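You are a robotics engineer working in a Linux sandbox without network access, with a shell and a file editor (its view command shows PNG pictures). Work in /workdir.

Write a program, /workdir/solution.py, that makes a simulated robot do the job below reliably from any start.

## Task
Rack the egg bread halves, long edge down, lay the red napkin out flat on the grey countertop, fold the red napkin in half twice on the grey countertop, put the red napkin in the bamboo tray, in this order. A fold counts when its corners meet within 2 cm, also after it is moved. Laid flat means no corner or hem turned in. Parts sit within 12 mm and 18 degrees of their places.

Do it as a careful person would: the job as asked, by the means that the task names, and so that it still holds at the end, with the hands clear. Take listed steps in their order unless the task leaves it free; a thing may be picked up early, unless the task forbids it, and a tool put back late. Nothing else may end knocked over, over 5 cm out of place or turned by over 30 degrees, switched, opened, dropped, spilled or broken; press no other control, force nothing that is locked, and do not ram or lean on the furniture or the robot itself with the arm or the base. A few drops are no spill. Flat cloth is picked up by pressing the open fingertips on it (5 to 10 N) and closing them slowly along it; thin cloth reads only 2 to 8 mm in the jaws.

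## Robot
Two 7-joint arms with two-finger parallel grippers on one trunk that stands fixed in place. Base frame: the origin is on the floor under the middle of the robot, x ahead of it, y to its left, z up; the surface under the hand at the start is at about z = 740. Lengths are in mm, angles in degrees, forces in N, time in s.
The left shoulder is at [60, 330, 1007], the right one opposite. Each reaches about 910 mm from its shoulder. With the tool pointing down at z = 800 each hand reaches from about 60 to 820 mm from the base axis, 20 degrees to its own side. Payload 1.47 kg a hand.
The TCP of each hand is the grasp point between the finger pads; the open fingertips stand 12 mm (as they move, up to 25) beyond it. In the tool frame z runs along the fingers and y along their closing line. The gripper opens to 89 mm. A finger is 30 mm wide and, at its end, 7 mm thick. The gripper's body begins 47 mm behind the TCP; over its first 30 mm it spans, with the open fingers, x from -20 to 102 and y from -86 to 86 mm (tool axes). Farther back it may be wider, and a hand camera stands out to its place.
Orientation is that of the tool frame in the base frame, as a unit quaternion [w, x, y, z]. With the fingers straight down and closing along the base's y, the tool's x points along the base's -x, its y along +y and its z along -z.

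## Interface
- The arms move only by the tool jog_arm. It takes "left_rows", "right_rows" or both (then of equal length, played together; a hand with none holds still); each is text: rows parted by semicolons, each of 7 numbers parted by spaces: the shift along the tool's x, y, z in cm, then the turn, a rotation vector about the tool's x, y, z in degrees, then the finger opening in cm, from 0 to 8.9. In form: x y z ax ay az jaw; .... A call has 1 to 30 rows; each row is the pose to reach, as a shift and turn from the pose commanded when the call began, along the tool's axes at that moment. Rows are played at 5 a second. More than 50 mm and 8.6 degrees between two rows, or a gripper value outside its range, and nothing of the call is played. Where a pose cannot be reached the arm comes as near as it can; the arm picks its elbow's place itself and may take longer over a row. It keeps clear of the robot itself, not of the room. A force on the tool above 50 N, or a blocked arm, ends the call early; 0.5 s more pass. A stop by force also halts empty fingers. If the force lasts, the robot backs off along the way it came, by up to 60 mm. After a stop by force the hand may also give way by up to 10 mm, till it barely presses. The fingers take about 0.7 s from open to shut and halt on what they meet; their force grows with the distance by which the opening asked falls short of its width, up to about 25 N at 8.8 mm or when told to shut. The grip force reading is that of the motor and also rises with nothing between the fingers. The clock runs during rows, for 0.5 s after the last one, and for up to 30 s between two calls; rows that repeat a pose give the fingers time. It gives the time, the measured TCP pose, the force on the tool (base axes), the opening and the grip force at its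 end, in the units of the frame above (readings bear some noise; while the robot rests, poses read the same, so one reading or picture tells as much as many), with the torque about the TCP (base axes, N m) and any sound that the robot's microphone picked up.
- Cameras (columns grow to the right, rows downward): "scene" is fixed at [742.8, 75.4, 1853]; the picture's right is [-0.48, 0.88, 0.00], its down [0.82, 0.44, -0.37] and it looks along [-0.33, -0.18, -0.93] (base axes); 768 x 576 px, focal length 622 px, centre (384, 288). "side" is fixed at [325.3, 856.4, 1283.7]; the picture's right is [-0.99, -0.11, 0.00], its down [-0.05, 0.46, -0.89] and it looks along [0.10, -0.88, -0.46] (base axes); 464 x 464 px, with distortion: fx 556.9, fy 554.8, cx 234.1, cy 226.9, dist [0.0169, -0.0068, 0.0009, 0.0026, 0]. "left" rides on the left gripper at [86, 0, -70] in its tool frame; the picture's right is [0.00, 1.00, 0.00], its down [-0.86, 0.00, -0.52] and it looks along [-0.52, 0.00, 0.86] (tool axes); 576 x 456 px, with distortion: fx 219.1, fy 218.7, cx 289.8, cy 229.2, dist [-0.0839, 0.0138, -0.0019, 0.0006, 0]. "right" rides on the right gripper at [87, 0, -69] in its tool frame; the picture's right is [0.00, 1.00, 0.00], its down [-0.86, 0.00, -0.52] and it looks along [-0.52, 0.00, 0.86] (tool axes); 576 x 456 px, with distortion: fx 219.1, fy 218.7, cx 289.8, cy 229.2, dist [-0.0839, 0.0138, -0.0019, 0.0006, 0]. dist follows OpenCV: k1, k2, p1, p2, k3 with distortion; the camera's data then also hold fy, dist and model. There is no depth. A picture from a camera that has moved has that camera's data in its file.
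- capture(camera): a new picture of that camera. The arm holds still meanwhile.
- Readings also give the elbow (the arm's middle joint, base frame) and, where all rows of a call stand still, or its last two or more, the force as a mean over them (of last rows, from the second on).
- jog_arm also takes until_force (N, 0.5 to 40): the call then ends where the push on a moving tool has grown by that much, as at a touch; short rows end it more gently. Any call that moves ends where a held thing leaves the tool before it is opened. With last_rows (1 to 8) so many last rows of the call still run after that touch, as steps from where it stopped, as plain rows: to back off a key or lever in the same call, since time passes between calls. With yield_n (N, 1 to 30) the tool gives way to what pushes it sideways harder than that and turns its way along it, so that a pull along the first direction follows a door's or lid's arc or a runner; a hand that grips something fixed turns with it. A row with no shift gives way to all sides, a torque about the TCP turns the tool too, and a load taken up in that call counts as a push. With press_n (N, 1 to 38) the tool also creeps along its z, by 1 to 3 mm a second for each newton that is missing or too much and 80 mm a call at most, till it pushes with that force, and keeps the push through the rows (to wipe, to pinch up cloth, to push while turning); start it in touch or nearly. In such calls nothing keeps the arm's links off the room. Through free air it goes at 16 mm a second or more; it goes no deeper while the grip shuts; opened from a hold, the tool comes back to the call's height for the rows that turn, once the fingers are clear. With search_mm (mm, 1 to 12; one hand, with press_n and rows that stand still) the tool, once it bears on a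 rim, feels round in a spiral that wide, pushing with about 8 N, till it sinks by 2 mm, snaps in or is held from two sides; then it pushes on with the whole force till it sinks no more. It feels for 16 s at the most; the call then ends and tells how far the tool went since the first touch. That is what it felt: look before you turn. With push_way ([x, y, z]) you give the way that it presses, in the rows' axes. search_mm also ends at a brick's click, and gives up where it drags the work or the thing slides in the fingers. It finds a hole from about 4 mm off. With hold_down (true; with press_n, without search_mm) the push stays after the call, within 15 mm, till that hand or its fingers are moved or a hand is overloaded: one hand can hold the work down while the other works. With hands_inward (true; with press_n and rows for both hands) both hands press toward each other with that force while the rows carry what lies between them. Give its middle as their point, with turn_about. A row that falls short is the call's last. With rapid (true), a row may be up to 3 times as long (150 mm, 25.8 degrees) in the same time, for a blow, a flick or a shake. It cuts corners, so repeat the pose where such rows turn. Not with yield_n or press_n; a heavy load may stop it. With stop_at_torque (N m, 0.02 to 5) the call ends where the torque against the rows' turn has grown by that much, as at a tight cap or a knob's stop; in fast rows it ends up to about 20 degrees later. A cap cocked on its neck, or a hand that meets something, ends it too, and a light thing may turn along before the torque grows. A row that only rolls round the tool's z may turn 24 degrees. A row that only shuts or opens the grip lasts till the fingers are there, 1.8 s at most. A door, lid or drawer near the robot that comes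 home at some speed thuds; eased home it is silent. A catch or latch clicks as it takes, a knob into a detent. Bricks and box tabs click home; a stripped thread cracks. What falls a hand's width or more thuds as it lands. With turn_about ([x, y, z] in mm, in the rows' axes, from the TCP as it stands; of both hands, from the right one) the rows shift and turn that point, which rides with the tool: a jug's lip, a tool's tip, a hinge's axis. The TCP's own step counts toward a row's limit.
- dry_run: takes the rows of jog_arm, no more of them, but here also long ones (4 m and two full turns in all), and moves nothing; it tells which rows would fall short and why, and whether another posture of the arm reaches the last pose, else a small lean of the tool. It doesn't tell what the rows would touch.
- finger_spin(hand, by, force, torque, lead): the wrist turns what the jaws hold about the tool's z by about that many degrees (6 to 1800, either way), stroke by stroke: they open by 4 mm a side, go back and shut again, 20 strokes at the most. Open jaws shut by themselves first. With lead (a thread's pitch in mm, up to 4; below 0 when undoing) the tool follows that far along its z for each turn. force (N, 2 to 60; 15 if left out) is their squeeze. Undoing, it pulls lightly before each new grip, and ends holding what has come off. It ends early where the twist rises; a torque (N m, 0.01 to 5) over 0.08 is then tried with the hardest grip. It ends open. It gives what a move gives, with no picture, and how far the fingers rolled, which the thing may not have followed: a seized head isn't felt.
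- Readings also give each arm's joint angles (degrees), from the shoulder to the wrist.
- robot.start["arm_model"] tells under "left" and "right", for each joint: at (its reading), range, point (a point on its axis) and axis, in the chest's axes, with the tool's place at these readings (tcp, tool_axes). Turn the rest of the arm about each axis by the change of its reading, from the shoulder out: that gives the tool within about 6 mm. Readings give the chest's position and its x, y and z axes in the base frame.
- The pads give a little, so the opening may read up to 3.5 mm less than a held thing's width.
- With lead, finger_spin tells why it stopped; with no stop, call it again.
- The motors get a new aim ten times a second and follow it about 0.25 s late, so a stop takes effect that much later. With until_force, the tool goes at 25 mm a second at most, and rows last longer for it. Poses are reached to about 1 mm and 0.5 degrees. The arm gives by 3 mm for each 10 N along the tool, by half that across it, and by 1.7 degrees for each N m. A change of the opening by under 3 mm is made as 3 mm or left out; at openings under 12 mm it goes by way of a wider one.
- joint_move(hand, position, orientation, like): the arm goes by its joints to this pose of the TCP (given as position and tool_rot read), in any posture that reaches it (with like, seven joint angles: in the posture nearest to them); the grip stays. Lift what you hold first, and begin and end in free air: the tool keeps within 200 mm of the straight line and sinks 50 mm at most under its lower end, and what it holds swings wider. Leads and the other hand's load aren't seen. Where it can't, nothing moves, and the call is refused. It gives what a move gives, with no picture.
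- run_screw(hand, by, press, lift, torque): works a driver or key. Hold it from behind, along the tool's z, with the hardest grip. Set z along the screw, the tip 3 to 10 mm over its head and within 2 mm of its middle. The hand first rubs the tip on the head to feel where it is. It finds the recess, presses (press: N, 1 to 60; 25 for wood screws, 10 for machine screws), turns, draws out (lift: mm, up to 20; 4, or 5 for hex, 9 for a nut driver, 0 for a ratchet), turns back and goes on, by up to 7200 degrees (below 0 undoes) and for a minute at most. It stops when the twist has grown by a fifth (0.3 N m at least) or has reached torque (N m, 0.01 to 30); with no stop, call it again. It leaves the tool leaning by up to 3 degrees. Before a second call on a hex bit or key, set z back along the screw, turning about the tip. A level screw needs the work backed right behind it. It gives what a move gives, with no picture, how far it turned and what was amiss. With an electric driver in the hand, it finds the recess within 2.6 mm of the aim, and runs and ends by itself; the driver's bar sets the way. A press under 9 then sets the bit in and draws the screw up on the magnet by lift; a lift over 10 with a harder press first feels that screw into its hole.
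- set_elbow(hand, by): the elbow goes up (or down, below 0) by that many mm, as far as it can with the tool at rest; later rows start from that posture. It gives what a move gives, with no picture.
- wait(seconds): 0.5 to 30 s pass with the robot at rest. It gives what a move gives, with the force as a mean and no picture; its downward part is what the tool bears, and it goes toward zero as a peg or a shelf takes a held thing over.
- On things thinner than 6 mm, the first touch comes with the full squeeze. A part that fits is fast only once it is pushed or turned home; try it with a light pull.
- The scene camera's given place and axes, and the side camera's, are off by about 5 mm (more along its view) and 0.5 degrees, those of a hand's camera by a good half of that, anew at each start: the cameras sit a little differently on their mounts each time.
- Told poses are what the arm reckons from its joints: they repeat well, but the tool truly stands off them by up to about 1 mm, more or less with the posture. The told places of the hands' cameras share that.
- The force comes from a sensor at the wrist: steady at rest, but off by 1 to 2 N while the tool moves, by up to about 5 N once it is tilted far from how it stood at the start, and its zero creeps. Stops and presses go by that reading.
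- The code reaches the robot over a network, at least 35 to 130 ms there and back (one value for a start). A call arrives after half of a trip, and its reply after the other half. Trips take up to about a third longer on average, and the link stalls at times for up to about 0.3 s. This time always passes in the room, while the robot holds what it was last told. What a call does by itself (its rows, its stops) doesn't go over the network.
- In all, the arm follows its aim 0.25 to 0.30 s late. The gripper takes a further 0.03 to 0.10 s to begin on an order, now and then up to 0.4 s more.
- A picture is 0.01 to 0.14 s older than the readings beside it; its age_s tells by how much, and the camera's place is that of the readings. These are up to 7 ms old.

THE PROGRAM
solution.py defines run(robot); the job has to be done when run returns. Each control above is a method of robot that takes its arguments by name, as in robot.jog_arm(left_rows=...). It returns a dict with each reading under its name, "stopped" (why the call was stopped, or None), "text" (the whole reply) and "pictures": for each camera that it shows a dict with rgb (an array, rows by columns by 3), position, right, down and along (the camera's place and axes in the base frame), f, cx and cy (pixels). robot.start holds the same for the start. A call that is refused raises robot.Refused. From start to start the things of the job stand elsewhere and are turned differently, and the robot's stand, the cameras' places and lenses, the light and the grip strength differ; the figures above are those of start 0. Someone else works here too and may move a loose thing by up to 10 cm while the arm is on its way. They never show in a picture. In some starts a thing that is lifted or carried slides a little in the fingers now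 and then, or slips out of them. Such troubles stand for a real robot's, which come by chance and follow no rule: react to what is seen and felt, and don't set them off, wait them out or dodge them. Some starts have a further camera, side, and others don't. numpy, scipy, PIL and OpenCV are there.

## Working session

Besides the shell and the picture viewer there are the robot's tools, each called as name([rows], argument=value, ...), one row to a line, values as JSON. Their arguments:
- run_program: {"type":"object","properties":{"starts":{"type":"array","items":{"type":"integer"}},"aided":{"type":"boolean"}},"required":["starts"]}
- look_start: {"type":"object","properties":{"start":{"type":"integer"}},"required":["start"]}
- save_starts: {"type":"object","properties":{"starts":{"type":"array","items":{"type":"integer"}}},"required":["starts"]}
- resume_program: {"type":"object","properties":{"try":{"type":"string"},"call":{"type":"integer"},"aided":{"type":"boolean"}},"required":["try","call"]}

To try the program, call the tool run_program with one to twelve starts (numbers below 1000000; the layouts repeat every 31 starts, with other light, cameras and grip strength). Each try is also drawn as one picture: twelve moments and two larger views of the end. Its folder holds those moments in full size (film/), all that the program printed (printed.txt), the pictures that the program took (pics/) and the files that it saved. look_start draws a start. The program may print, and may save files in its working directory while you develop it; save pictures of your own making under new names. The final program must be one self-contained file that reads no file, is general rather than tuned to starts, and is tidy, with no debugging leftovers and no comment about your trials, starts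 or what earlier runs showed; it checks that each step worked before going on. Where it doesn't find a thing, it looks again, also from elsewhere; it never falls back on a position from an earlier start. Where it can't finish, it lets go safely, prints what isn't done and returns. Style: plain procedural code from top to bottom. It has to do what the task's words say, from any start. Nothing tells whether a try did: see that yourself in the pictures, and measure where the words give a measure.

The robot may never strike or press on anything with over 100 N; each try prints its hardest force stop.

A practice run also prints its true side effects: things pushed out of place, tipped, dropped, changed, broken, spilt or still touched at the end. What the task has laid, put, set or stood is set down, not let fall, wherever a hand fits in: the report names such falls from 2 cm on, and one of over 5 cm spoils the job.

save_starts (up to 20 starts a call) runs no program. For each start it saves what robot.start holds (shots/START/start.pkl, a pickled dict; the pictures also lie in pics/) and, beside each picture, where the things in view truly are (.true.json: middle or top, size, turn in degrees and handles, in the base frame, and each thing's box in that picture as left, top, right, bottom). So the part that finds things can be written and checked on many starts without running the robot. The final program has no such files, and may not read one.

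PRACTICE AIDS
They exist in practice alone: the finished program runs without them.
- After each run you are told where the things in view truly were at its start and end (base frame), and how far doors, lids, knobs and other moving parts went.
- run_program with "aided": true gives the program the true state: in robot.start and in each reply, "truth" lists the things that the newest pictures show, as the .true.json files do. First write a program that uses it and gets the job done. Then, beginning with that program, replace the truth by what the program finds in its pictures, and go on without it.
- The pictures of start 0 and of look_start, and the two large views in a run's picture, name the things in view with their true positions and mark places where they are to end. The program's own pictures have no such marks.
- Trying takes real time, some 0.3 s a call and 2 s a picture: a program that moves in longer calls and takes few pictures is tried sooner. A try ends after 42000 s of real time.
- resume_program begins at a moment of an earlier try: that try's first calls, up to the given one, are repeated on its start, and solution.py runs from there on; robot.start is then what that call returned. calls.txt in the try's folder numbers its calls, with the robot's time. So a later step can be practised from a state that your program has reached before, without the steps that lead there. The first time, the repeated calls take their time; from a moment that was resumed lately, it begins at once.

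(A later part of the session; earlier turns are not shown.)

```bash
cd /workdir && cat src/f_cloth.py src/e_eyes.py
```

```text
# ---------------------------------------------------------------- handling cloth

PRESS = 7
Grip = collections.namedtuple('Grip', 'xy yaw width')


def squeeze(robot, hands):
    """Shuts again the jaws that have halted with too little force."""
    weak = [hand for hand in hands if now[hand + '_grasp_force'] < 12]
    if weak:
        play(robot, {hand: [[0, 0, 0, 0, 0, 0, jaw] for jaw in (3.3, 0, 0)] for hand in weak})


def lean_for(hand, grip):
    """The lean with which a hand gets both fingertips down for this grip; None if it cannot."""
    leans = leans_to_reach(hand, spot(grip.xy, TABLE), grip.yaw, 8, 2)
    fits = leans and length(grip.xy - shoulder(hand)[:2]) > 240
    return sum(leans) if fits and abs(wrap(grip.yaw - outward(hand, grip.xy))) < 170 else None


def over(hand, grip, height):
    """The waypoint with the open fingertips this far above the countertop."""
    lean = lean_for(hand, grip)
    axes = frame(grip.yaw, (0, 0) if lean is None else lean)
    tip = spot(grip.xy, TABLE + height + 13 * abs(axes[2, 0]))
    return pose(tip - tip_length(grip.width) * axes[:, 2], axes, grip.width)


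def close_along(robot, widths, sideways=None):
    """Closes the fingers slowly along what they press on; with a side (1 or -1 along y), that finger stays in place."""
    count = int(max(widths.values()) / 5)
    play(robot, {hand: [[0, (sideways[hand] if sideways else 0) * (width - max(jaw, 3)) / 2, tip_length(width) - tip_length(jaw), 0, 0, k % 2, jaw]
                        for k, jaw in enumerate(np.linspace(width, 0, count + 1)[1:])] for hand, width in widths.items()}, press_n=PRESS)
    play(robot, {hand: [[0, 0, -rise, 0, 0, 0, 0] for rise in (1.5, 3, 4, 4, 4)] for hand in widths})
    squeeze(robot, widths)


def gather(robot, grips, sideways=None, floor=0):
    """Presses the open fingertips on the cloth and pinches it up."""
    move(robot, {hand: over(hand, grip, floor + 30) for hand, grip in grips.items()})
    move(robot, {hand: over(hand, grip, floor + 4) for hand, grip in grips.items()}, step=15)
    dwell(robot, grips, 3, press_n=PRESS)
    close_along(robot, {hand: grip.width for hand, grip in grips.items()}, sideways)


def has_cloth(hand, least=0.7):
    return jaws[hand] == 0 and opening(hand) > least


def pinch(robot, grips, floor=0):
    """Pinches up the cloth, again with a hand that has too little of it; True if all hands have some."""
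    poor = grips
    for _ in range(3):
        gather(robot, poor, SIDES, floor)
        poor = {hand: grip for hand, grip in grips.items() if not has_cloth(hand, 1.3)}
        if not poor:
            break
        say('  again', [opening(hand) for hand in poor]) #DEV
    return all(has_cloth(hand) for hand in grips)


def together(robot, steps, **options):
    """Moves the hands through steps, each of which holds a waypoint for every one of them."""
    return move(robot, {hand: [step[hand] for step in steps] for hand in steps[0]}, **options)


def smooth_off(robot, outwards):
    """Opens the hands while they press lightly, which draws out the pleats that they made."""
    dwell(robot, outwards, 2, press_n=4)
    play(robot, {hand: [[0, np.sign(axes_of(hand)[:2, 1] @ way) * jaw / 2, tip_length(0) - tip_length(jaw), 0, 0, 0, jaw]
                        for jaw in np.linspace(0, 44, 10)[1:]] for hand, way in outwards.items()}, press_n=4)
    move(robot, {hand: [at(z=position(hand)[2] + 15), at(z=850)] for hand in outwards}, step=25)


def let_go(robot):
    """Lowers what cloth the hands hold, opens them and takes them up."""
    holding = [hand for hand in HANDS if has_cloth(hand)]
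    if holding:
        move(robot, {hand: reaching(hand, position(hand)[:2], 800) for hand in holding}, step=25)
        move(robot, {hand: at(z=775) for hand in holding}, step=5, until_force=4)
    dwell(robot, HANDS, 2, 40)
    move(robot, {hand: at(z=max(position(hand)[2], 860)) for hand in HANDS})


def tauten(robot, most):
    """Draws the hands apart till the cloth between them is straight; returns their distance."""
    span = (position('left') - position('right'))[:2]
    way = span / length(span)
    if length(span) < most:
        move(robot, {'left': at(position('right')[:2] + way * most)}, step=3.5, until_force=2.5)
    dwell(robot, HANDS, 2)
    pull = (force('right') - force('left'))[:2] @ way / 2
    return length((position('left') - position('right'))[:2]) - max(pull - 1, 0)


# ---------------------------------------------------------------- laying the napkin flat

Hold = collections.namedtuple('Hold', 'score xy tangent colour end')


def holds_on(pictures, cloth, corners):
    """Places to take the napkin by. A tangent has the cloth on its left; end is -1 or 1 where a hem starts or ends."""
    holds = [Hold(mark.score, mark.xy, mark.yaw, mark.place[1], -1) for mark in corners]
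    holds += [Hold(mark.score, mark.xy, mark.yaw - 90, mark.place[0], 1) for mark in corners]
    holds += [Hold(mark.score, mark.xy, mark.yaw, mark.place[1], 0) for mark in marks_on(pictures, cloth, HEMS, 0.79)]
    for way in range(0, 360, 15):
        reach = cloth @ unit(way)
        rim = cloth[reach > reach.max() - 5]
        middle = rim[np.linalg.norm(rim - rim.mean(0), axis=1).argmin()]
        if (np.linalg.norm(cloth - middle + 14 * unit(way), axis=1) < 20).sum() > 240:
            holds.append(Hold(0.7, middle, way + 90, None, 0))
    return holds


def grip_at(hold, turn=0):
    return Grip(hold.xy - hold.end * 32 * unit(hold.tangent) + 13 * unit(hold.tangent + 90), hold.tangent - 90 + turn, 40)


def on_one_hem(first, last):
    chord = last.xy - first.xy
    bends = wrap(heading(chord) - first.tangent), wrap(last.tangent - heading(chord))
    return (first.end <= 0 <= last.end and {first.colour, last.colour} - {None} != {0, SIDE} and -35 < min(bends) and max(bends) < 80
            and length(chord) < (SIDE + 15) * unit(0.35 * sum(bends))[0])


def keep_apart(grips):
    """Whether the wrists and cameras pass each other, on the way to these grips and while they turn the hem round."""
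    wrists = [[grip.xy, grip.xy - 76 * unit(outward(hand, grip.xy))] for hand, grip in grips.items()]
    if min(length(a - b) for a, b in itertools.product(*wrists)) < 112:
        return False
    ways = [waypoints(hand, [over(hand, grips[hand], 110)]) for hand in HANDS]
    span = grips['left'].xy - grips['right'].xy
    for share in np.linspace(0, 1, 9):
        coming = [(point[:2], point[3]) for point in (start + share * (end - start) for start, end in ways)]
        half = length(span) / 2 * unit(90 + wrap(heading(span) - 90) * share)
        lifting = [(SIDES[hand] * half, wrap(grips[hand].yaw) * share) for hand in HANDS]
        for hands in (coming, lifting):
            left, right = ([(xy, 56), (xy + 80 * unit(yaw), 28)] for xy, yaw in hands)
            if any(length(a - b) < r + s for a, r in left for b, s in right):
                return False
    return True


def best_pair(holds):
    """Grips for both hands on one hem, as far apart as can be, and the way (1 or -1 along x) to lay it down."""
    choices = []
    for first, last in filter(lambda pair: on_one_hem(*pair), itertools.permutations(holds, 2)):
        for way, (right, left) in ((1, (first, last)), (-1, (last, first))):
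            grips = {'left': grip_at(left, 90 - 90 * way), 'right': grip_at(right, 90 - 90 * way)}
            span = grips['left'].xy - grips['right'].xy
            twist = abs(wrap(heading(span) - 90))
            if length(span) > 155 and twist < 110:
                sure = sum(900 * (min(hold.score, 0.87) - 0.87) + abs(hold.end) * np.interp(hold.score, [0.74, 0.8], [40, 150]) for hold in (first, last))
                choices.append((min(length(span), 220) + sure - twist / 2 + 10 * way, grips, way, last.end - first.end))
    for _, grips, way, corners in sorted(choices, key=lambda choice: -choice[0])[:60]:
        if all(lean_for(hand, grips[hand]) is not None for hand in HANDS) and keep_apart(grips):
            return grips, way, corners
    return None


def lay_out(robot, grips, way, corners):
    """Lifts the napkin by one hem, draws that straight and lays the napkin down behind it.

    Laid away from the robot, its tail is first drawn up over the countertop's edge, which wipes out turned-in corners.
    """
    move(robot, {hand: over(hand, grip, 110) for hand, grip in grips.items()})
    if not pinch(robot, grips):
        return let_go(robot)
    top, touch = (1110, 1028) if corners == 2 else (1150, 1055)
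    end = room['work'] + (150 * way, 0)
    middle, span = (position('left') + position('right'))[:2] / 2, (position('left') - position('right'))[:2]
    high = end - (280 * way, 0)

    def both(centre, z, gap, lean, turned=0.0):
        across = unit(90 + wrap(heading(span) - 90) * turned)
        return {hand: reaching(hand, centre + SIDES[hand] * gap / 2 * across, z, wrap(grips[hand].yaw) * turned, (lean * way, 0))
                for hand in HANDS}

    gap = length(span)
    rise = [both(middle + (high - middle) * t * t, 770 + (top - 770) * t, gap, 25 * t, 1 - t) for t in (0.25, 0.5, 0.75, 1)]
    if not together(robot, rise, step=35):
        together(robot, rise[-1:], step=35)
    squeeze(robot, [hand for hand in HANDS if has_cloth(hand)])
    if all(has_cloth(hand) for hand in HANDS):
        gap = tauten(robot, SIDE - 30)
    log('  gap', round(length(span)), round(gap), opening('left'), opening('right')) #DEV
    if way > 0:
        start = end[0] - max(room['front'] - 90, 160)
        legs = [(start, top, 25), (start, touch - 60, 25), (start - 140, touch - 70, 25)]
    else:
        legs = [(440, top, 25), (440, touch + 22, 25), (250, touch - 35, 25)]
    path = [both(end - (back * way, 0), z, gap, lean) for back, z, lean in legs + [(110, 865, 12), (25, 790, 0)]]
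    path += [both(end - (back * way, 0), z, gap - loose, 0) for back, z, loose in ((12, 782, 6), (0, 768, 30), (0, 767, 0))]
    together(robot, path[:1], step=30, hold=3)
    if not together(robot, path[1:], step=30):
        together(robot, path[-4:], step=30)
    smooth_off(robot, {hand: unit(90 * SIDES[hand]) for hand in HANDS})
    room['napkin'] = room['work']


def wheel(robot):
    """Rests both hands on the spread napkin and turns it by a quarter, so that another hem comes to the far side."""
    centre = room['napkin']

    def both(turn, z):
        middle = centre + (room['work'] - centre) * (turn + 45) / 90
        return {hand: at(middle + 105 * unit(90 * SIDES[hand] + turn), z, 90 * SIDES[hand] + turn, (0, 0), 30) for hand in HANDS}

    if together(robot, [both(-45, 830), both(-45, 772)], step=30):
        dwell(robot, HANDS, 3, press_n=3)
        together(robot, [both(turn, KEEP) for turn in range(-35, 46, 10)], step=15, turn=5.5, press_n=3)
    move(robot, {hand: at(z=850) for hand in HANDS}, step=25)
    room['napkin'] = room['work']


def pull_over(robot, holds):
    """Pulls the napkin across the working place with one hand, which also draws it out."""
    toward = room['work'] - room['napkin']
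    way = unit(heading(toward) if length(toward) > 60 else -90 * np.sign(room['napkin'][1] - room['work'][1] or 1))
    choices = [(hold.score + abs(hold.end) / 10 + (hold.xy - room['napkin']) @ way / 300 - length(hold.xy - shoulder(hand)[:2]) / 5000,
                hand, grip_at(hold)._replace(yaw=easy_yaw(hand, hold.xy, hold.tangent - 90))) for hold in holds for hand in HANDS]
    choices = [choice for choice in choices if lean_for(*choice[1:]) is not None]
    if not choices:
        raise Trouble('the napkin is out of reach')
    _, hand, grip = max(choices, key=lambda choice: choice[0])
    say('  one hand', hand, grip.xy.round()) #DEV
    stand_aside(robot, 'left' if hand == 'right' else 'right')
    move(robot, {hand: over(hand, grip, 90)})
    if pinch(robot, {hand: grip}):
        end = room['work'] + 120 * way - (30, 0)
        top = 800 if length(toward) > 150 else 960
        move(robot, {hand: [reaching(hand, grip.xy + 15 * way, top), reaching(hand, end - 15 * way, 790), reaching(hand, end, 768)]}, step=25)
        smooth_off(robot, {hand: way})
        room['napkin'] = room['work'] - (30, 0)
    else:
        let_go(robot)


def square_of(corners, cloth, least):
    """The corners from the near right one round to the near left one if the napkin lies flat and square, else None."""
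    corners = sorted(corners[:4], key=lambda mark: heading(mark.xy - room['napkin']))
    if sum(mark.score > least for mark in corners) < 4 or 4 * len(cloth) < 0.985 * SIDE ** 2:
        return None
    hems = zip(corners, corners[1:] + corners[:1])
    flat = all(-6 < length(end.xy - start.xy) - SIDE < 16 and start.place[1] == end.place[0] for start, end in hems)
    placed = length(room['napkin'] - room['work']) < 90 and abs(heading(corners[1].xy - corners[0].xy)) < 25
    return corners if flat and placed else None


def round_fourth(corners, cloth):
    """Of three corners, the two beside the fourth, and between them the bit of cloth that is nearest to its place."""
    first, last, opposite = max(itertools.permutations(corners), key=lambda trio: length(trio[0].xy - trio[1].xy))
    tip = cloth[np.linalg.norm(cloth - (first.xy + last.xy - opposite.xy), axis=1).argmin()]
    return [first, Mark(0.87, tip, opposite.yaw + 180, (None, None)), last]


def flatten(robot):
    """Lays the napkin out flat; returns its corners."""
    way, nearly = 0, 0
    story = [] #DEV
    for least in np.linspace(0.805, 0.765, 18):
        pictures, cloth = view_napkin(robot)
        corners = marks_on(pictures, cloth, CORNERS, 0.74)
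        square = square_of(corners, cloth, least)
        story.append(lies_open()); log('view', story, [round(100 * m.score) for m in corners]) #DEV
        if square:
            say('flat', *story, [round(100 * m.score) for m in square], true_flat()) #DEV
            return square
        nearly += way > 0 and len(corners) == 3 and 4 * len(cloth) > 0.88 * SIDE ** 2
        if nearly == 2:
            story.append('F') #DEV
            corners, nearly = round_fourth(corners, cloth), 0
        holds = holds_on(pictures, cloth, corners)
        pair = length(room['napkin'] - room['work']) < 360 and best_pair(holds)
        if not pair:
            pull_over(robot, holds)
        elif pair[1] == way == -1 and 4 * len(cloth) > 0.7 * SIDE ** 2:
            story.append('W') #DEV
            wheel(robot)
        else:
            story.append('+-'[pair[1] < 0] + str(pair[2])) #DEV
            lay_out(robot, *pair)
            way = pair[1]
    say('NOT flat', *story) #DEV
    raise Trouble('the napkin does not come to lie flat')


# ---------------------------------------------------------------- seeing the napkin
#
# The napkin is checked, with a pale stripe along two of its hems and red squares along the other two.
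# A place on it is measured from the corner between the pale hems. A mark is such a place with the way in from it.

PERIOD, STRIPE = 33.0, 10.0
CORNERS = [(a, b) for a in (0, SIDE) for b in (0, SIDE)]
HEMS = [((SIDE + PERIOD + STRIPE) / 2, b) for b in (0, SIDE)]
Mark = collections.namedtuple('Mark', 'score xy yaw place')


def pattern(place, along, inward):
    """The tone of napkin and countertop at offsets from a place on the napkin's rim."""
    a, b = (start + (-offset if start == SIDE else offset) for start, offset in zip(place, (along, inward)))
    pale = sum(ramp(np.abs(wrap(c - STRIPE / 2, PERIOD)), STRIPE / 2 + 2.6, STRIPE / 2 - 2.6) for c in (a, b))
    depth = np.minimum(np.minimum(a, SIDE - a), np.minimum(b, SIDE - b))
    return (np.log1p(np.interp(pale, [0, 1, 2], [8.8, 2.6, 1.1]) * ramp(depth, -2.6, 2.6)) / math.log(11)).astype(np.float32)


def marks(picture, centre, half, places, yaws=range(0, 360, 6), pitch=2.0, size=42, least=0.6, margin=10):
    """Where these corners, or places on a hem, lie with a margin of bare countertop round them; the best first."""
    across = np.arange(-margin, size, pitch)
    along, inward = np.meshgrid(across if places[0] in CORNERS else np.arange(0, size + 8, pitch) - size / 2 - 2, across)
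    grid, found = plane((0, 0), half + size + 8, 0, pitch), []
    tones = {place: pattern(place, along, inward) for place in places}
    for yaw in yaws:
        points = spot(centre, TABLE + 2) + grid @ level(yaw).T
        image = sample(picture, 'tone', points)
        power, hidden = (cv2.boxFilter(layer, -1, along.shape[::-1], anchor=(0, 0), normalize=False)[:1 - along.shape[0], :1 - along.shape[1]]
                         for layer in (image * image, 1 - sample(picture, 'seen', points)))
        for place, tone in tones.items():
            energy = (tone * tone).sum()
            shared = cv2.matchTemplate(image, tone, cv2.TM_CCORR)
            gain = np.clip(shared / energy, 0.8, 1.1)
            misfit = np.sqrt(np.maximum(power - 2 * gain * shared + gain * gain * energy, 0) / energy) / gain
            score = 1 - misfit - 5 * hidden / tone.size
            for row, column in np.argwhere((score > least) & (score == cv2.dilate(score, disc(3)))):
                xy = points[row, column, :2] - along[0, 0] * unit(yaw) + margin * unit(yaw + 90)
                if np.abs(xy - centre).max() < half:
                    found.append(Mark(float(score[row, column]), xy, yaw, place))
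    return apart(found)


def apart(found):
    """The marks that have no better one close by, the best first."""
    kept = []
    for mark in sorted(found, key=lambda mark: -mark.score):
        if all(length(mark.xy - other.xy) > 18 for other in kept):
            kept.append(mark)
    return kept


def napkin_in(picture):
    points = plane((560, room['lane'] + 350), 560, TABLE + 10, 4)
    parts = blobs(closed(sample(picture, 'red', points) * sample(picture, 'seen', points) > 0.5, 4), 150)
    return [(points[parts[0]].min(0) + points[parts[0]].max(0))[:2] / 2] if parts else None


def cloth_in(pictures, centre):
    """A grid round the centre and the part of it that the napkin covers, each half as its own hand sees it."""
    points = plane(centre, 280, TABLE + 2, 2)
    left, right = (sample(pictures[hand], 'tone', points) * sample(pictures[hand], 'seen', points) for hand in HANDS)
    tone = np.where(points[..., 1] > centre[1], left, right)
    red = sum(sample(pictures[hand], 'red', points) for hand in HANDS) > 0.5
    parts = [part for part in blobs(opened(closed(tone > 0.4, 4), 2), 600) if red[part].mean() > 0.15]
    return points, ndimage.binary_fill_holes(parts[0]) if parts else None


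def view_napkin(robot):
    """Looks at the napkin from both sides; returns the two pictures and the points that it covers."""
    for _ in range(5):
        centre = room['napkin']
        for hand in sorted(HANDS, key=lambda hand: (position(hand)[1] - centre[1]) * SIDES[hand]):
            point = spot(centre + (0, 85 * SIDES[hand]), 935)
            move(robot, {hand: at(z=max(position(hand)[2], 850), jaw=88)})
            repose(robot, hand, at(point, point[2], 90 * SIDES[hand], reach_lean(hand, point)))
        pictures = {hand: look(robot, hand) for hand in HANDS}
        points, cloth = cloth_in(pictures, centre)
        if cloth is None:
            found = search(robot, napkin_in)
            if not found:
                break
            room['napkin'] = found[0]
            continue
        room['napkin'] = (points[cloth].min(0) + points[cloth].max(0))[:2] / 2
        if length(room['napkin'] - centre) < 45:
            return pictures, points[cloth][:, :2]
    raise Trouble('the napkin was not found')


def marks_on(pictures, cloth, places, least):
    """The marks round the napkin, each from the hand on its side."""
    centre, half = room['napkin'], np.ptp(cloth, axis=0).max() / 2 + 15
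    return apart(mark for hand in HANDS for mark in marks(pictures[hand], centre, half, places, least=least)
                 if (mark.xy[1] - centre[1]) * SIDES[hand] > -35 and np.abs(cloth - mark.xy).max(1).min() < 12)
```

```bash
cd /workdir && cat src/0_head.txt src/a_motion.py src/dev_log.py dev/g2.py; cat tools/b.sh
```

```text
"""Racks the bread halves, lays the napkin out flat, folds it twice and puts it in the tray.

Everything is found in the robot's pictures. Each step is checked, by a look or by the jaws, and done again if it failed.
Lengths are in mm and angles in degrees, in the base frame.
"""
import collections
import itertools
import math

import cv2
import numpy as np
from scipy import ndimage
from scipy.interpolate import CubicHermiteSpline
from scipy.spatial.transform import Rotation

HANDS = ('left', 'right')
SIDES = {'left': 1, 'right': -1}
TABLE = 740.0
KEEP = float('nan')
UP = np.array([0.0, 0.0, 1.0])

BREAD = np.array([93.0, 49.0, 17.0])
PLATE = np.array([112.0, 128.0, 6.0])
SLOTS = (39.0, 13.0, -13.0, -39.0)
TRAY = np.array([220.0, 220.0, 30.0])
SIDE = 330.0
ROUNDS = 8

now = {}
jaws = {}
greys = {}
mounts = {}
room = {}


class Trouble(Exception):
    """A step could not be done."""


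# ---------------------------------------------------------------- geometry

def wrap(angle, period=360.0):
    return (angle + period / 2) % period - period / 2


def unit(angle):
    return np.array([math.cos(math.radians(angle)), math.sin(math.radians(angle))])


def heading(vector):
    return math.degrees(math.atan2(vector[1], vector[0]))


def length(vector):
    return float(np.linalg.norm(vector))


def spot(xy, z):
    return np.array([xy[0], xy[1], z], float)


def level(yaw):
    """Axes with x along yaw and z up."""
    return Rotation.from_rotvec(UP * yaw, degrees=True).as_matrix()


def frame(yaw, lean=(0, 0)):
    """Tool axes: fingers down, camera toward yaw, then the wrist leant along lean (degrees)."""
    c, s = unit(yaw)
    upright = np.array([[c, s, 0], [s, -c, 0], [0, 0, -1]])
    return Rotation.from_rotvec([-lean[1], lean[0], 0], degrees=True).as_matrix() @ upright


def yaw_and_lean(axes):
    back = -axes[:, 2]
    tilt = math.degrees(math.atan2(length(back[:2]), back[2]))
    lean = back[:2] * tilt / max(length(back[:2]), 1e-9)
    upright = Rotation.from_rotvec([lean[1], -lean[0], 0], degrees=True).as_matrix() @ axes
    return heading(upright[:, 0]), lean


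def tip_length(opening):
    """How far the fingertips stand beyond the TCP."""
    return math.sqrt(55 ** 2 - (opening / 2 - 8.5) ** 2) - 29.7


def shoulder(hand):
    return np.array(now['chest position']) + now['arm_model'][hand]['point'][0]


def slack(hand, point, lean=(0, 0)):
    """Reach that the arm has to spare at this pose (mm)."""
    along = frame(0, lean)[:, 2]
    wrist = np.asarray(point, float) - 247 * along - shoulder(hand)
    axial = wrist @ along
    return 649 - math.hypot(axial, length(wrist - axial * along) - 76)


def outward(hand, point):
    return heading(np.asarray(point)[:2] - shoulder(hand)[:2])


def easy_yaw(hand, point, yaw):
    """Of the two yaws with the same closing line, the one farther from the wrist's stop."""
    base = outward(hand, point)
    return base + wrap(yaw - base, 180)


def reach_lean(hand, point, spare=25):
    """The least lean toward the shoulder that brings the point within reach."""
    toward = -unit(outward(hand, point))
    for tilt in range(0, 60, 2):
        if slack(hand, point, toward * tilt) >= spare:
            break
    return toward * tilt


def leans_to_reach(hand, tip, yaw, most_along, most_across):
    """The least leans, along yaw and across it, with which the fingertips get to a point; None if they cannot.

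    As far as it can, the wrist also keeps away from the wall and from the shoulder.
    """
    def cost(leans):
        wrist = tip[:2] + 4.6 * sum(leans)
        cramped = 2 * max(room['wall'] + 62 - wrist[1], 0) + max(245 - (wrist - shoulder(hand)[:2]) @ unit(outward(hand, tip)), 0)
        return length(leans[0]) + 4 * length(leans[1]) + cramped

    along = np.outer(range(-most_along, most_along + 1, 2), unit(yaw))
    across = np.outer(range(-most_across, most_across + 1), unit(yaw + 90))
    for leans in sorted(itertools.product(along, across), key=cost):
        if slack(hand, tip - 24 * frame(yaw, sum(leans))[:, 2], sum(leans)) >= 10:
            return leans
    return None


# ---------------------------------------------------------------- motion

def note(reply):
    now.update({key: value for key, value in reply.items() if key != 'pictures' and value is not None})
    now['stopped'] = reply.get('stopped')
    return reply


def position(hand):
    return np.array(now[hand + '_position'], float)


def axes_of(hand):
    w, x, y, z = now[hand + '_tool_rot']
    return Rotation.from_quat([x, y, z, w]).as_matrix()


def opening(hand):
    return now[hand + '_opening']


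def force(hand):
    return np.array(now[hand + '_force'], float)


def at(xy=(KEEP, KEEP), z=KEEP, yaw=KEEP, lean=(KEEP, KEEP), jaw=KEEP):
    """A waypoint; what is left out stays as it was."""
    return np.array([xy[0], xy[1], z, yaw, lean[0], lean[1], jaw], float)


def pose(point, axes=None, jaw=KEEP):
    """A waypoint from a point and tool axes."""
    return at(point, point[2], *(() if axes is None else yaw_and_lean(axes)), jaw=jaw)


def reaching(hand, xy, z, yaw=KEEP, lean=(0, 0), jaw=KEEP):
    """A waypoint, leant further toward the shoulder if it would be out of reach."""
    toward = -unit(outward(hand, xy))
    more = next((tilt for tilt in range(0, 56, 2) if slack(hand, spot(xy, z), lean + toward * tilt) >= 14), 56)
    return at(xy, z, yaw, lean + toward * more, jaw)


def here(hand):
    return pose(position(hand), axes_of(hand), jaws[hand])


def play(robot, rows, **options):
    """Plays rows (mm and degrees, in tool axes) for one hand or both."""
    text = {hand + '_rows': '; '.join(' '.join(f'{v:.3f}' for v in np.multiply(row, [.1, .1, .1, 1, 1, 1, .1]))
                                     for row in rows[hand]) for hand in rows}
    note(robot.jog_arm(**text, **options))
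    for hand in rows:
        jaws[hand] = rows[hand][-1][6]
    return not now['stopped']


def waypoints(hand, targets):
    """Fills in a hand's waypoints, with yaws that keep the wrist off its stop."""
    path = [here(hand)]
    base = outward(hand, path[0][:2])
    roll = now[hand + '_joint angles'][6] * SIDES[hand]
    path[0][3] = base + roll + wrap(path[0][3] - base - roll)
    for target in targets:
        point = np.where(np.isnan(target), path[-1], target)
        if not np.isnan(target[3]):
            base = outward(hand, point[:2])
            near = path[-1][3] + wrap(point[3] - path[-1][3])
            point[3] = near if abs(near - base) < 185 else base + wrap(point[3] - base)
        path.append(point)
    return path


def move(robot, targets, step=45, turn=8, hold=0, **options):
    """Moves the hands together through their waypoints; False where the robot stopped on the way."""
    paths = {hand: waypoints(hand, np.atleast_2d(points)) for hand, points in targets.items()}
    poses = {hand: [] for hand in paths}
    for leg in range(len(next(iter(paths.values()))) - 1):
        spans = {hand: path[leg + 1] - path[leg] for hand, path in paths.items()}
        count = max(max(math.ceil(length(span[:3]) / step), math.ceil((abs(span[3]) + length(span[4:6])) / turn), 1)
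                    for span in spans.values())
        for hand, path in paths.items():
            poses[hand] += [path[leg] + spans[hand] * k / count for k in range(1, count + 1)]
    for hand in poses:
        poses[hand] += [poses[hand][-1]] * hold
    for first in range(0, len(next(iter(poses.values()))), 30):
        rows = {}
        for hand in poses:
            start, axes = position(hand), axes_of(hand)
            rows[hand] = [[*(axes.T @ (pose[:3] - start)),
                           *Rotation.from_matrix(axes.T @ frame(pose[3], pose[4:6])).as_rotvec(degrees=True), pose[6]]
                          for pose in poses[hand][first:first + 30]]
        try:
            if not play(robot, rows, **options):
                return False
        except robot.Refused:
            return False
    return all(length(position(hand) - paths[hand][-1][:3]) < 12 for hand in paths)


def dwell(robot, hands, rows=2, jaw=None, **options):
    """Rows in place, at a new opening if one is given."""
    return play(robot, {hand: [[0, 0, 0, 0, 0, 0, jaws[hand] if jaw is None else jaw]] * rows for hand in hands}, **options)


def repose(robot, hand, target, upper=None):
    """Brings the arm to a waypoint by its joints, with the elbow up and off the wall; upper is the upper arm's heading."""
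    target = np.where(np.isnan(target), here(hand), target)
    x, y, z, w = Rotation.from_matrix(frame(target[3], target[4:6])).as_quat()
    side = SIDES[hand]
    swing = outward(hand, target)
    stretch = length(target[:2] + 4 * target[4:6] - shoulder(hand)[:2])
    if upper is None:
        upper = min(swing, max(-room['wall'] - 480, 0) / 3) if hand == 'right' and stretch < 440 else swing
    like = [-side * upper, (stretch - 440) / 7, side * (upper - swing), min(200 - stretch / 6, 160), 0, 60, side * wrap(target[3] - swing)]
    try:
        note(robot.joint_move(hand=hand, position=target[:3].tolist(), orientation=[w, x, y, z], like=[float(v) for v in like]))
    except robot.Refused:
        return move(robot, {hand: target})
    return length(position(hand) - target[:3]) < 12


# ---------------------------------------------------------------- DEV
import os, time, traceback, builtins, pickle
START = int(os.getcwd().split('start')[-1].split('_')[0])
LOG = open('log.txt', 'a'); T0 = time.time(); TRUTH = {}; CAP = 6000
def log(*a): builtins.print(*a, file=LOG, flush=True)
def say(*a): builtins.print(*a); log('##', *a)
class Spy:
    def __init__(s, r): s.r = r; s.Refused = r.Refused; s.start = r.start; s.n = 0; s.low = (999, ''); s.truth(r.start)
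    def truth(s, r):
        T = r.get('truth') or []
        for t in T:
            o = TRUTH.get(t['name'])
            if o and t['name'] in ('toast rack', 'bamboo tray') and length(np.subtract(o['centre'], t['centre'])) > 6: say('TRUTHMOVE', t['name'], o['centre'], o['yaw'], t['centre'], t['yaw'], now['time'])
            TRUTH[t['name']] = t
        B = [t for t in T if 'bread' in t['name']]
        if B: TRUTH['breads'] = B
        return T
    def __getattr__(s, name):
        def f(**kw):
            try: r = getattr(s.r, name)(**kw)
            except s.Refused as e: log('REFUSED', name, str(e)[:200]); raise
            s.n += 1; T = s.truth(r)
            fr = [f for f in traceback.extract_stack()[:-1] if f.name not in ('play', 'move', 'dwell', 'look', 'cap', 'repose', 'f', 'run', '<module>', '<dictcomp>', '<listcomp>', '_run_code', '_run_module_as_main')][-1]; who = fr.name
            if name == 'capture':
                with open('caps.pkl', 'ab') as fh: pickle.dump(dict(n=s.n, who=who, line=fr.lineno, camera=kw['camera'], now={k: v for k, v in now.items() if k not in ('truth', 'text')}, truth=T, greys=dict(greys), mounts=dict(mounts), room=dict(room)), fh)
            ex = {k: v for k, v in kw.items() if not k.endswith('_rows') and k not in ('position', 'orientation', 'like')}
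            line = f"{s.n} {time.time()-T0:.0f}s t={r.get('time')} {who} {name[:3]} {' '.join(f'{k}={v}' for k, v in ex.items())}"
            if name != 'capture':
                for h in HANDS:
                    if (h + '_rows' in kw or kw.get('hand') == h) and h + '_position' in r:
                        w, x, y, z = r[h + '_tool_rot']; yw, ln = yaw_and_lean(Rotation.from_quat([x, y, z, w]).as_matrix())
                        line += f" |{h[0]} {np.round(r[h+'_position']).astype(int).tolist()} y{yw:.0f} l{ln[0]:.0f},{ln[1]:.0f} F{np.round(r[h+'_force'],1).tolist()} j{r[h+'_opening']}/{r[h+'_grasp_force']} q7={r[h+'_joint angles'][6]:.0f}".replace(', ', ',')
                        if 'press_n' in kw: line += f" T{np.round(Rotation.from_quat([x, y, z, w]).as_matrix().T @ r[h+'_torque'],2).tolist()}".replace(', ', ',')
            elif any(t['name'] == 'red napkin' for t in T): line += f" nap {nap()} {TRUTH['red napkin']['lies_open']}"
            if 'right_elbow' in r and 'tray' in room and r['right_elbow'][1] - room['wall'] < 135:
                line += f" ELBOW {r['right_elbow'][1] - room['wall']:.0f}"; s.low = min(getattr(s, 'low', (999,)), (round(r['right_elbow'][1] - room['wall']), who))
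            if r.get('stopped') and 'until_force' not in kw and 'left the tool' not in r['stopped']: builtins.print('STOP', s.n, who, r['stopped'][:100])
            if time.time() - T0 > CAP: raise TimeoutError('cap')
            if r.get('stopped'): line += ' STOP ' + r['stopped'][:90]
            if 'sound' in r.get('text', '') : line += ' SOUND ' + r['text'][r['text'].index('sound'):][:60]
            log(line)
            return r
        return f
def nap(): return str(np.array(TRUTH['red napkin']['own_corners']).astype(int).tolist()).replace(', ', ',')
def ncorners(): return np.array(TRUTH['red napkin']['own_corners'], float)
def spread():
    C = ncorners(); return round(max(np.linalg.norm(a - b) for a in C for b in C))
def has_truth(): return 'red napkin' in TRUTH
def lies_open(): return TRUTH['red napkin']['lies_open'] if has_truth() else ''
def pairs(): return sorted(round(length(a - b)) for a, b in itertools.combinations(ncorners(), 2))
def true_flat(): return (pairs()[0], int(ncorners()[:, 2].max())) if has_truth() else ''
def true_half(): return pairs()[:2] if has_truth() else ''
def true_quarter(): return f'{spread()} ' + str((ncorners() - spot(ncorners().mean(0), 741)).round().astype(int).tolist()).replace(', ', ',') if has_truth() else ''
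def true_in_tray(): return ((ncorners() - spot(room['tray'][0], 745)) @ level(room['tray'][1])).round().astype(int).tolist() if has_truth() else ''
def true_tray():
    if not has_truth(): return ''
    t = TRUTH['bamboo tray']; log('hang', room.get('hang'))
    return f"{spread()} {str(true_in_tray()).replace(', ', ',')} {((np.array(TRUTH['red napkin']['centre'][:2]) - t['centre'][:2]) @ level(room['tray'][1])[:2, :2]).round()} {TRUTH['red napkin']['top_z']}"
def true_slot(slot):
    if 'breads' not in TRUTH: return ()
    r = TRUTH['toast rack']; yaw = room['rack'][1] + wrap(r['yaw'] - room['rack'][1], 180)
    seat = spot(np.array(r['centre'][:2]) + unit(yaw + 90) * SLOTS[slot], 771)
    t = min(TRUTH['breads'], key=lambda t: length(np.array(t['centre']) - seat))
    return *((np.array(t['centre']) - seat) @ level(yaw)).round().astype(int).tolist(), t['tilt']
def restore(run, n):
    fh = open(f'/workdir/runs/{run}/caps.pkl', 'rb'); best = None
    while True:
        try: r = pickle.load(fh)
        except EOFError: break
        if r['n'] <= n: best = r
    greys.update(best['greys']); mounts.update(best['mounts']); room.update(best['room'])
    now['arm_model'] = best['now']['arm_model']; now['chest position'] = best['now']['chest position']
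    for t in best['truth']: TRUTH[t['name']] = t
job = main = run
def run(robot):
    robot = Spy(robot); note(robot.start)
    if 'arm_model' not in now: now['arm_model'] = {'left': {'point': [[60, 330, 0]]}, 'right': {'point': [[60, -330, 0]]}}
    if 'left_position' not in now: note(robot.wait(seconds=0.5))
    for h in HANDS: jaws[h] = 0 if opening(h) < 9 else min(88, opening(h))
    try: main(robot); log('END', now['time'])
    except Exception as e: say('EXC', repr(e)[:100], [(f.name, f.lineno) for f in traceback.extract_tb(e.__traceback__)][-4:])
    if robot.low[0] < 999: say('elbow', robot.low)
CAP = 3900; ROUNDS = 1
#!/bin/bash
cd /workdir; cat src/[a-c]_*.py $(ls src/[e-y]_*.py 2>/dev/null) src/dev_log.py "$@" > solution.py; python3 -m py_compile solution.py && wc -l solution.py
```

```bash
cd /workdir && cat src/b_vision.py
```

```text
# ---------------------------------------------------------------- pictures

def project(picture, points):
    """Pixels of points given in the base frame; outside the picture for those it cannot show."""
    rays = np.asarray(points, float) - picture['position']
    x, y, depth = (rays @ picture[way] for way in ('right', 'down', 'along'))
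    depth = np.maximum(depth, np.hypot(x, y) / 2 + 1e-6)
    x, y = x / depth, y / depth
    r2 = x * x + y * y
    if picture.get('dist') is not None:
        k1, k2, p1, p2, k3 = picture['dist']
        gain = 1 + r2 * (k1 + r2 * (k2 + r2 * k3))
        x, y = x * gain + 2 * p1 * x * y + p2 * (r2 + 2 * x * x), y * gain + p1 * (r2 + 2 * y * y) + 2 * p2 * x * y
    return np.stack([picture['cx'] + picture['f'] * x, picture['cy'] + picture.get('fy', picture['f']) * y], -1).astype(np.float32)


def read(image, pixels):
    return ndimage.map_coordinates(image, [pixels[..., 1], pixels[..., 0]], order=1)


def sample(picture, layer, points):
    """A layer of the picture at a 2D array of points."""
    return cv2.remap(picture[layer], project(picture, points), None, cv2.INTER_LINEAR)


def plane(centre, half, z, pitch=1.0):
    """A level grid of points, with x along its columns and y along its rows."""
    steps = np.arange(-half, half, pitch)
    x, y = np.meshgrid(centre[0] + steps, centre[1] + steps)
    return np.stack([x, y, np.full_like(x, z)], -1)


def disc(radius):
    return cv2.getStructuringElement(cv2.MORPH_ELLIPSE, (2 * radius + 1, 2 * radius + 1))


def opened(mask, radius):
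    return cv2.morphologyEx(mask.astype(np.uint8), cv2.MORPH_OPEN, disc(radius)) > 0


def closed(mask, radius):
    return cv2.morphologyEx(mask.astype(np.uint8), cv2.MORPH_CLOSE, disc(radius)) > 0


def grown(mask, radius):
    return cv2.dilate(mask.astype(np.uint8), disc(radius)) > 0


def blobs(mask, least=1):
    """The connected parts of a mask, the largest first."""
    count, labels, stats, _ = cv2.connectedComponentsWithStats(mask.astype(np.uint8))
    return [labels == k for k in sorted(range(1, count), key=lambda k: -stats[k, 4]) if stats[k, 4] >= least]


def ramp(values, low, high):
    return np.clip((values - low) / (high - low), 0, 1).astype(np.float32)


def mount_error(picture, hand):
    """How far a hand's camera sits from its told place (tool axes), from the outline of the open fingers."""
    half, tip = opening(hand) / 2 + 1.0, tip_length(opening(hand))
    edges = [((12, half, tip), (-12, half, tip), (0, 0, 1)),
             ((-15, half, tip - 3), (-15, half, tip - 24), (-1, 0, 0)),
             ((15, half + 7, tip - 2), (15, half + 7, tip - 13), (0, 1, 0)),
             ((15, half + 2.5, tip), (15, half + 5.5, tip), (0, 0, 1))]
    sides = ([1, 1, 1], [1, -1, 1])
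    rim = np.concatenate([np.linspace(a, b, 8) * side for a, b, _ in edges for side in sides])
    out = np.repeat([np.multiply(way, side) for *_, way in edges for side in sides], 8, 0)
    light = cv2.GaussianBlur(np.sqrt(picture['rgb'].max(-1).astype(np.float32)), (0, 0), 1.0)
    best = np.zeros(3)
    for span, gap in ((9, 2), (2, 1), (0.5, 1)):
        shifts = best + span * np.mgrid[-1:1:13j, -1:1:13j, -1:1:13j].reshape(3, -1).T
        outer, inner = (read(light, project(picture, position(hand) + (rim + out * way - shifts[:, None]) @ axes_of(hand).T))
                        for way in (gap, -gap))
        contrast = (outer - inner).mean(1)
        best = shifts[contrast.argmax()]
    return best if contrast.max() > 1.8 else np.zeros(3)


def past_fingers(picture, hand):
    """The part of a hand camera's picture that its own gripper leaves free."""
    half, tip = opening(hand) / 2, tip_length(opening(hand))
    seen = np.ones(picture['rgb'].shape[:2], np.float32)
    seen[int(picture['cy'] + 0.55 * picture['f']):] = 0
    for side in (1, -1):
        for ys, zs in (((-2, 11), (1.5, -44)), ((-2, 27), (-30, -58))):
            corners = np.array([(x, side * (half + y), tip + z) for x in (-17, 17) for y in ys for z in zs])
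            hull = cv2.convexHull(project(picture, position(hand) + corners @ axes_of(hand).T))
            cv2.fillConvexPoly(seen, hull.round().astype(np.int32), 0)
    return seen


def develop(picture, camera):
    """Adds layers (0 to 1) that tell the things apart by their colour against the grey countertop."""
    picture = {**picture, **{key: np.array(picture[key], float) for key in ('position', 'right', 'down', 'along')}}
    rgb = cv2.GaussianBlur(np.asarray(picture['rgb'], np.float32), (0, 0), 0.7) + 4
    picture.update(hue=np.log(rgb[..., :2] / rgb[..., 1:]), light=np.log(rgb.max(-1)), seen=np.ones_like(rgb[..., 0]))
    if camera in HANDS:
        if camera not in mounts:
            mounts[camera] = mount_error(picture, camera)
        picture['position'] += axes_of(camera) @ mounts[camera]
        picture['seen'] = past_fingers(picture, camera)
    if camera not in greys:
        points = plane((620, 0), 450, TABLE, 6)[:, 38:-38]
        hues = sample(picture, 'hue', points)[sample(picture, 'seen', points) > 0.99]
        greys[camera] = np.array([0, 0.05], np.float32)
        for spread in (0.3, 0.12, 0.06):
            near = hues[np.abs(hues - greys[camera]).max(-1) < spread]
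            greys[camera] = np.median(near, 0) if len(near) else greys[camera]
    red, yellow = np.moveaxis(picture['hue'] - greys[camera], -1, 0)
    warm = ramp(yellow, 0.13, 0.3) * ramp(1.3 * yellow + 0.1 - red, 0, 0.1)
    tan = ramp(red + yellow, 0.14, 0.34) * ramp(2 * yellow + 0.1 - red, 0, 0.1)
    rails = ramp(cv2.morphologyEx(picture['light'], cv2.MORPH_TOPHAT, disc(7)), 0.1, 0.3) * grown(tan > 0.7, 12)
    picture.update(warm=warm, rack=cv2.morphologyEx(np.maximum(tan, rails), cv2.MORPH_CLOSE, disc(2)),
                   crumb=ramp(yellow, 0.2, 0.4) * ramp(yellow - 2.2 * red, 0.1, 0.3),
                   bread=warm * np.maximum(ramp(yellow, 0.5, 0.8), ramp(yellow - 2.2 * red, 0.1, 0.3)),
                   red=ramp(red, 0.35, 0.65) * ramp(red - 1.3 * yellow, 0, 0.2),
                   tone=np.log1p(10 * ramp(red + yellow / 2, 0, 1.2)) / math.log(11) * ramp(2 * red + 0.2 - yellow, 0, 0.1))
    picture['no bread'] = picture['seen'] * ~closed(opened(picture['bread'] > 0.7, 3), 8)
    return picture


def look(robot, camera):
    return develop(robot.capture(camera=camera)['pictures'][camera], camera)


def box_of(points):
    """The least box round points: its middle, its long and short side and the heading of the long one."""
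    middle, sides, angle = cv2.minAreaRect(np.ascontiguousarray(points[:, :2], np.float32))
    return np.array(middle), max(sides), min(sides), angle + (90 if sides[1] > sides[0] else 0)


def slab(size, radius):
    """Points round a slab with rounded corners, about its middle."""
    ring = [np.sign(unit(angle)) * (size[:2] / 2 - radius) + unit(angle) * radius for angle in np.arange(7.5, 360, 15)]
    return np.array([spot(point, z * size[2]) for point in ring for z in (-0.4, 0.4)])


def outline_match(picture, layer, points, gap):
    """Contrast of a layer across the outline of a convex body, and the share of that outline in view."""
    view = picture['no bread' if layer == 'rack' else 'seen']
    hull = cv2.convexHull(project(picture, points), clockwise=False)[:, 0]
    ring = np.vstack([hull, hull[:1]])
    run = np.r_[0, np.cumsum(np.linalg.norm(np.diff(ring, axis=0), axis=1))]
    if not 20 < run[-1] < 4000:
        return 0.0, 0.0
    ahead, behind = (np.stack([np.interp(np.linspace(0, run[-1], 120) + step, run, ring[:, k], period=run[-1])
                               for k in (0, 1)], 1) for step in (0.5, -0.5))
    rim, out = (ahead + behind) / 2, (ahead - behind)[:, ::-1] * [gap, -gap]
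    seen = read(view, rim + out) * read(view, rim - out)
    return ((read(picture[layer], rim - out) - read(picture[layer], rim + out)) * seen).mean(), seen.mean()


def fit_outline(picture, layer, body, guess, steps):
    """The values for which the outline of body(values) suits a layer best, and how well (0 to 1)."""
    best = np.array(guess, float)
    for gap, scale in ((8, 1), (4, 0.5), (2.5, 0.25), (2, 0.125)):
        moves = scale * np.vstack([np.zeros(len(best)), np.diag(steps), -np.diag(steps)])
        for _ in range(12):
            choice = np.argmax([outline_match(picture, layer, body(best + step), gap)[0] for step in moves])
            best += moves[choice]
            if choice == 0:
                break
    contrast, seen = outline_match(picture, layer, body(best), 2.5)
    return best, contrast / max(seen, 0.35)


def fit_lying(picture, layer, size, radius, middle, yaw):
    """Middle, heading and quality of fit of a slab that lies on the countertop near the given place."""
    shape = slab(size, radius)
    (x, y, yaw), quality = fit_outline(picture, layer, lambda v: spot(v, TABLE + size[2] / 2) + shape @ level(v[2]).T,
                                       [*middle, yaw], [3, 3, 3])
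    return np.array([x, y]), yaw, quality


def find_lying(picture, layer, size, radius, centre, half, apart_from=()):
    """Searches a square of the countertop for a squarish slab; returns what fit_lying does."""
    points = plane(centre, half, TABLE + size[2] * 0.7, 4)
    image = (sample(picture, layer, points) - 0.5) * sample(picture, 'seen', points)
    for middle, yaw, *sides in apart_from:
        image[(np.abs((points - spot(middle, 0)) @ level(yaw))[..., :2] < np.array(sides) / 2 + 6).all(-1)] = -0.5
    patch = plane((0, 0), 4 * int(length(size[:2]) / 8 + 5), 0, 4)
    tries = []
    for yaw in range(0, 90, 6):
        depth = (size[:2].mean() / 2 - np.abs(patch @ level(yaw))[..., :2]).min(-1)
        inner, outer = (depth > 0) & (depth < 30), (depth < 0) & (depth > -16)
        kernel = (inner / inner.sum() - outer / outer.sum()).astype(np.float32)
        score = cv2.filter2D(image, -1, kernel, borderType=cv2.BORDER_CONSTANT)
        tries.append((score.max(), yaw, *points.reshape(-1, 3)[score.argmax(), :2]))
    _, yaw, *middle = max(tries)
    if size[0] != size[1]:
        patch = spot(middle, TABLE + 15) + plane((0, 0), 40, 0, 2) @ level(yaw).T
        light, seen = sample(picture, 'light', patch), sample(picture, 'seen', patch) > 0.99
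        across, along = ((np.abs(slope) * seen).sum() for slope in np.gradient(light))
        yaw += 90 * (along > across)
    return fit_lying(picture, layer, size, radius, middle, yaw)


def flat_breads(picture, centre, half):
    """Middle and heading of each bread half that lies face up."""
    points = plane(centre, half, TABLE + BREAD[2], 2)
    crumb = sample(picture, 'crumb', points) * sample(picture, 'seen', points) > 0.5
    found = []
    for part in blobs(opened(ndimage.binary_fill_holes(crumb), 5), 500):
        middle, long, short, yaw = box_of(points[part])
        if long < 1.5 * BREAD[0] and 0.65 * BREAD[1] < short < 1.5 * BREAD[1]:
            for layer in ('warm', 'bread'):
                *place, quality = fit_lying(picture, layer, BREAD, 9, middle, yaw)
                if quality > 0.5:
                    found.append(place)
                    break
    return found


def stray_breads(picture, centre, half):
    """Middle and heading of each patch that has the colour of bread, however it lies."""
    points = plane(centre, half, TABLE + 25, 2)
    bread = sample(picture, 'bread', points) * sample(picture, 'seen', points) > 0.5
    boxes = [box_of(points[part]) for part in blobs(opened(closed(bread, 2), 3), 250)]
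    return [(middle, yaw) for middle, long, _, yaw in boxes if long < 2 * BREAD[0]]


def slot_offset(picture, seat):
    """How far the half that stands at this seat is off along its slot, by where its top ends; 0 if unclear."""
    along = spot(unit(room['rack'][1]), 0)
    away = -np.sign((picture['position'] - seat) @ along)
    reach = np.arange(0.0, 80)
    line = seat + BREAD[1] / 2 * UP + away * reach[:, None] * along
    points = line + np.array([-3, 0, 3])[:, None, None] * np.cross(UP, along)
    crust = ndimage.grey_closing(sample(picture, 'warm', points).max(0), 13) > 0.5
    beyond = reach[np.argmin(crust)] - 42
    return away * beyond if abs(beyond) < 26 and sample(picture, 'seen', points)[1, np.argmin(crust)] > 0.5 else 0


# ---------------------------------------------------------------- looking round

def stand_aside(robot, hand):
    """Takes an empty hand up and out to its own side."""
    y = 480 if hand == 'left' else room['lane']
    move(robot, {hand: at(z=max(position(hand)[2], 900))})
    repose(robot, hand, at((360, y), 980, 0, (0, 0)))


def lookouts(robot):
    """Pictures of the countertop from one place after another."""
    yield look(robot, 'scene')
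    stand_aside(robot, 'left')
    move(robot, {'right': at(z=max(position('right')[2], 900), jaw=88)})
    for x, y in ((400, 0), (540, 110), (400, 280), (560, 380)):
        repose(robot, 'right', at((x, room['lane'] + y), 1060, 180, (0, 0)))
        yield look(robot, 'right')
    stand_aside(robot, 'right')
    yield look(robot, 'scene')


def search(robot, finder, pictures=()):
    """The first thing that finder returns for the given pictures, or else for new ones; None if there is none."""
    for picture in itertools.chain(pictures, lookouts(robot)):
        found = finder(picture)
        if found:
            return found
    return None


def tray_in(picture):
    middle, yaw, quality = find_lying(picture, 'warm', TRAY, 20, (560, room['lane']), 480)
    return (middle, wrap(yaw, 90)) if quality > 0.65 else None


def rack_in(picture, near=None):
    others = [(*room['tray'], *TRAY[:2])] + [(*bread, *BREAD[:2]) for bread in room['breads']]
    if near:
        fits = [find_lying(picture, 'rack', PLATE, 10, near[0], 200, others), fit_lying(picture, 'rack', PLATE, 10, *near)]
    else:
        fits = [find_lying(picture, 'rack', PLATE, 10, (620, room['lane']), 480, others)]
    middle, yaw, quality = max(fits, key=lambda fit: fit[2])
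    return (middle, yaw) if quality > (0.62 if near else 0.5) else None


def loose(breads):
    return [bread for bread in breads if 'rack' not in room or length(bread[0] - room['rack'][0]) > 70]


def breads_in(picture):
    return loose(flat_breads(picture, (600, room['lane'] + 150), 540))


def strays_in(picture):
    found = loose(stray_breads(picture, (600, room['lane'] + 150), 540))
    return [(middle, yaw) for middle, yaw in found
            if middle[0] > room['front'] and middle[1] > room['wall'] and np.abs(middle - room['tray'][0]).max() > 130]


def survey(robot):
    """Finds the tray, the bread and the rack, and from them how far the hands may go."""
    room.update(lane=position('right')[1], wall=position('right')[1] - 110, breads=[])
    pictures = [develop(robot.start['pictures'][camera], camera) for camera in ('right', 'scene', 'left')]
    room['tray'] = search(robot, tray_in, pictures)
    if not room['tray']:
        raise Trouble('the tray was not found')
    rim = spot(room['tray'][0], 0) + slab(TRAY, 20) @ level(room['tray'][1]).T
    room.update(front=rim[:, 0].min(), wall=rim[:, 1].min() - 5, lane=room['tray'][0][1] + 110)
    for picture in pictures:
        room['breads'] += [new for new in breads_in(picture) if all(length(new[0] - old[0]) > 40 for old in room['breads'])]
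    room['rack'] = search(robot, rack_in, pictures)
    if not room['rack']:
        raise Trouble('the rack was not found')
```

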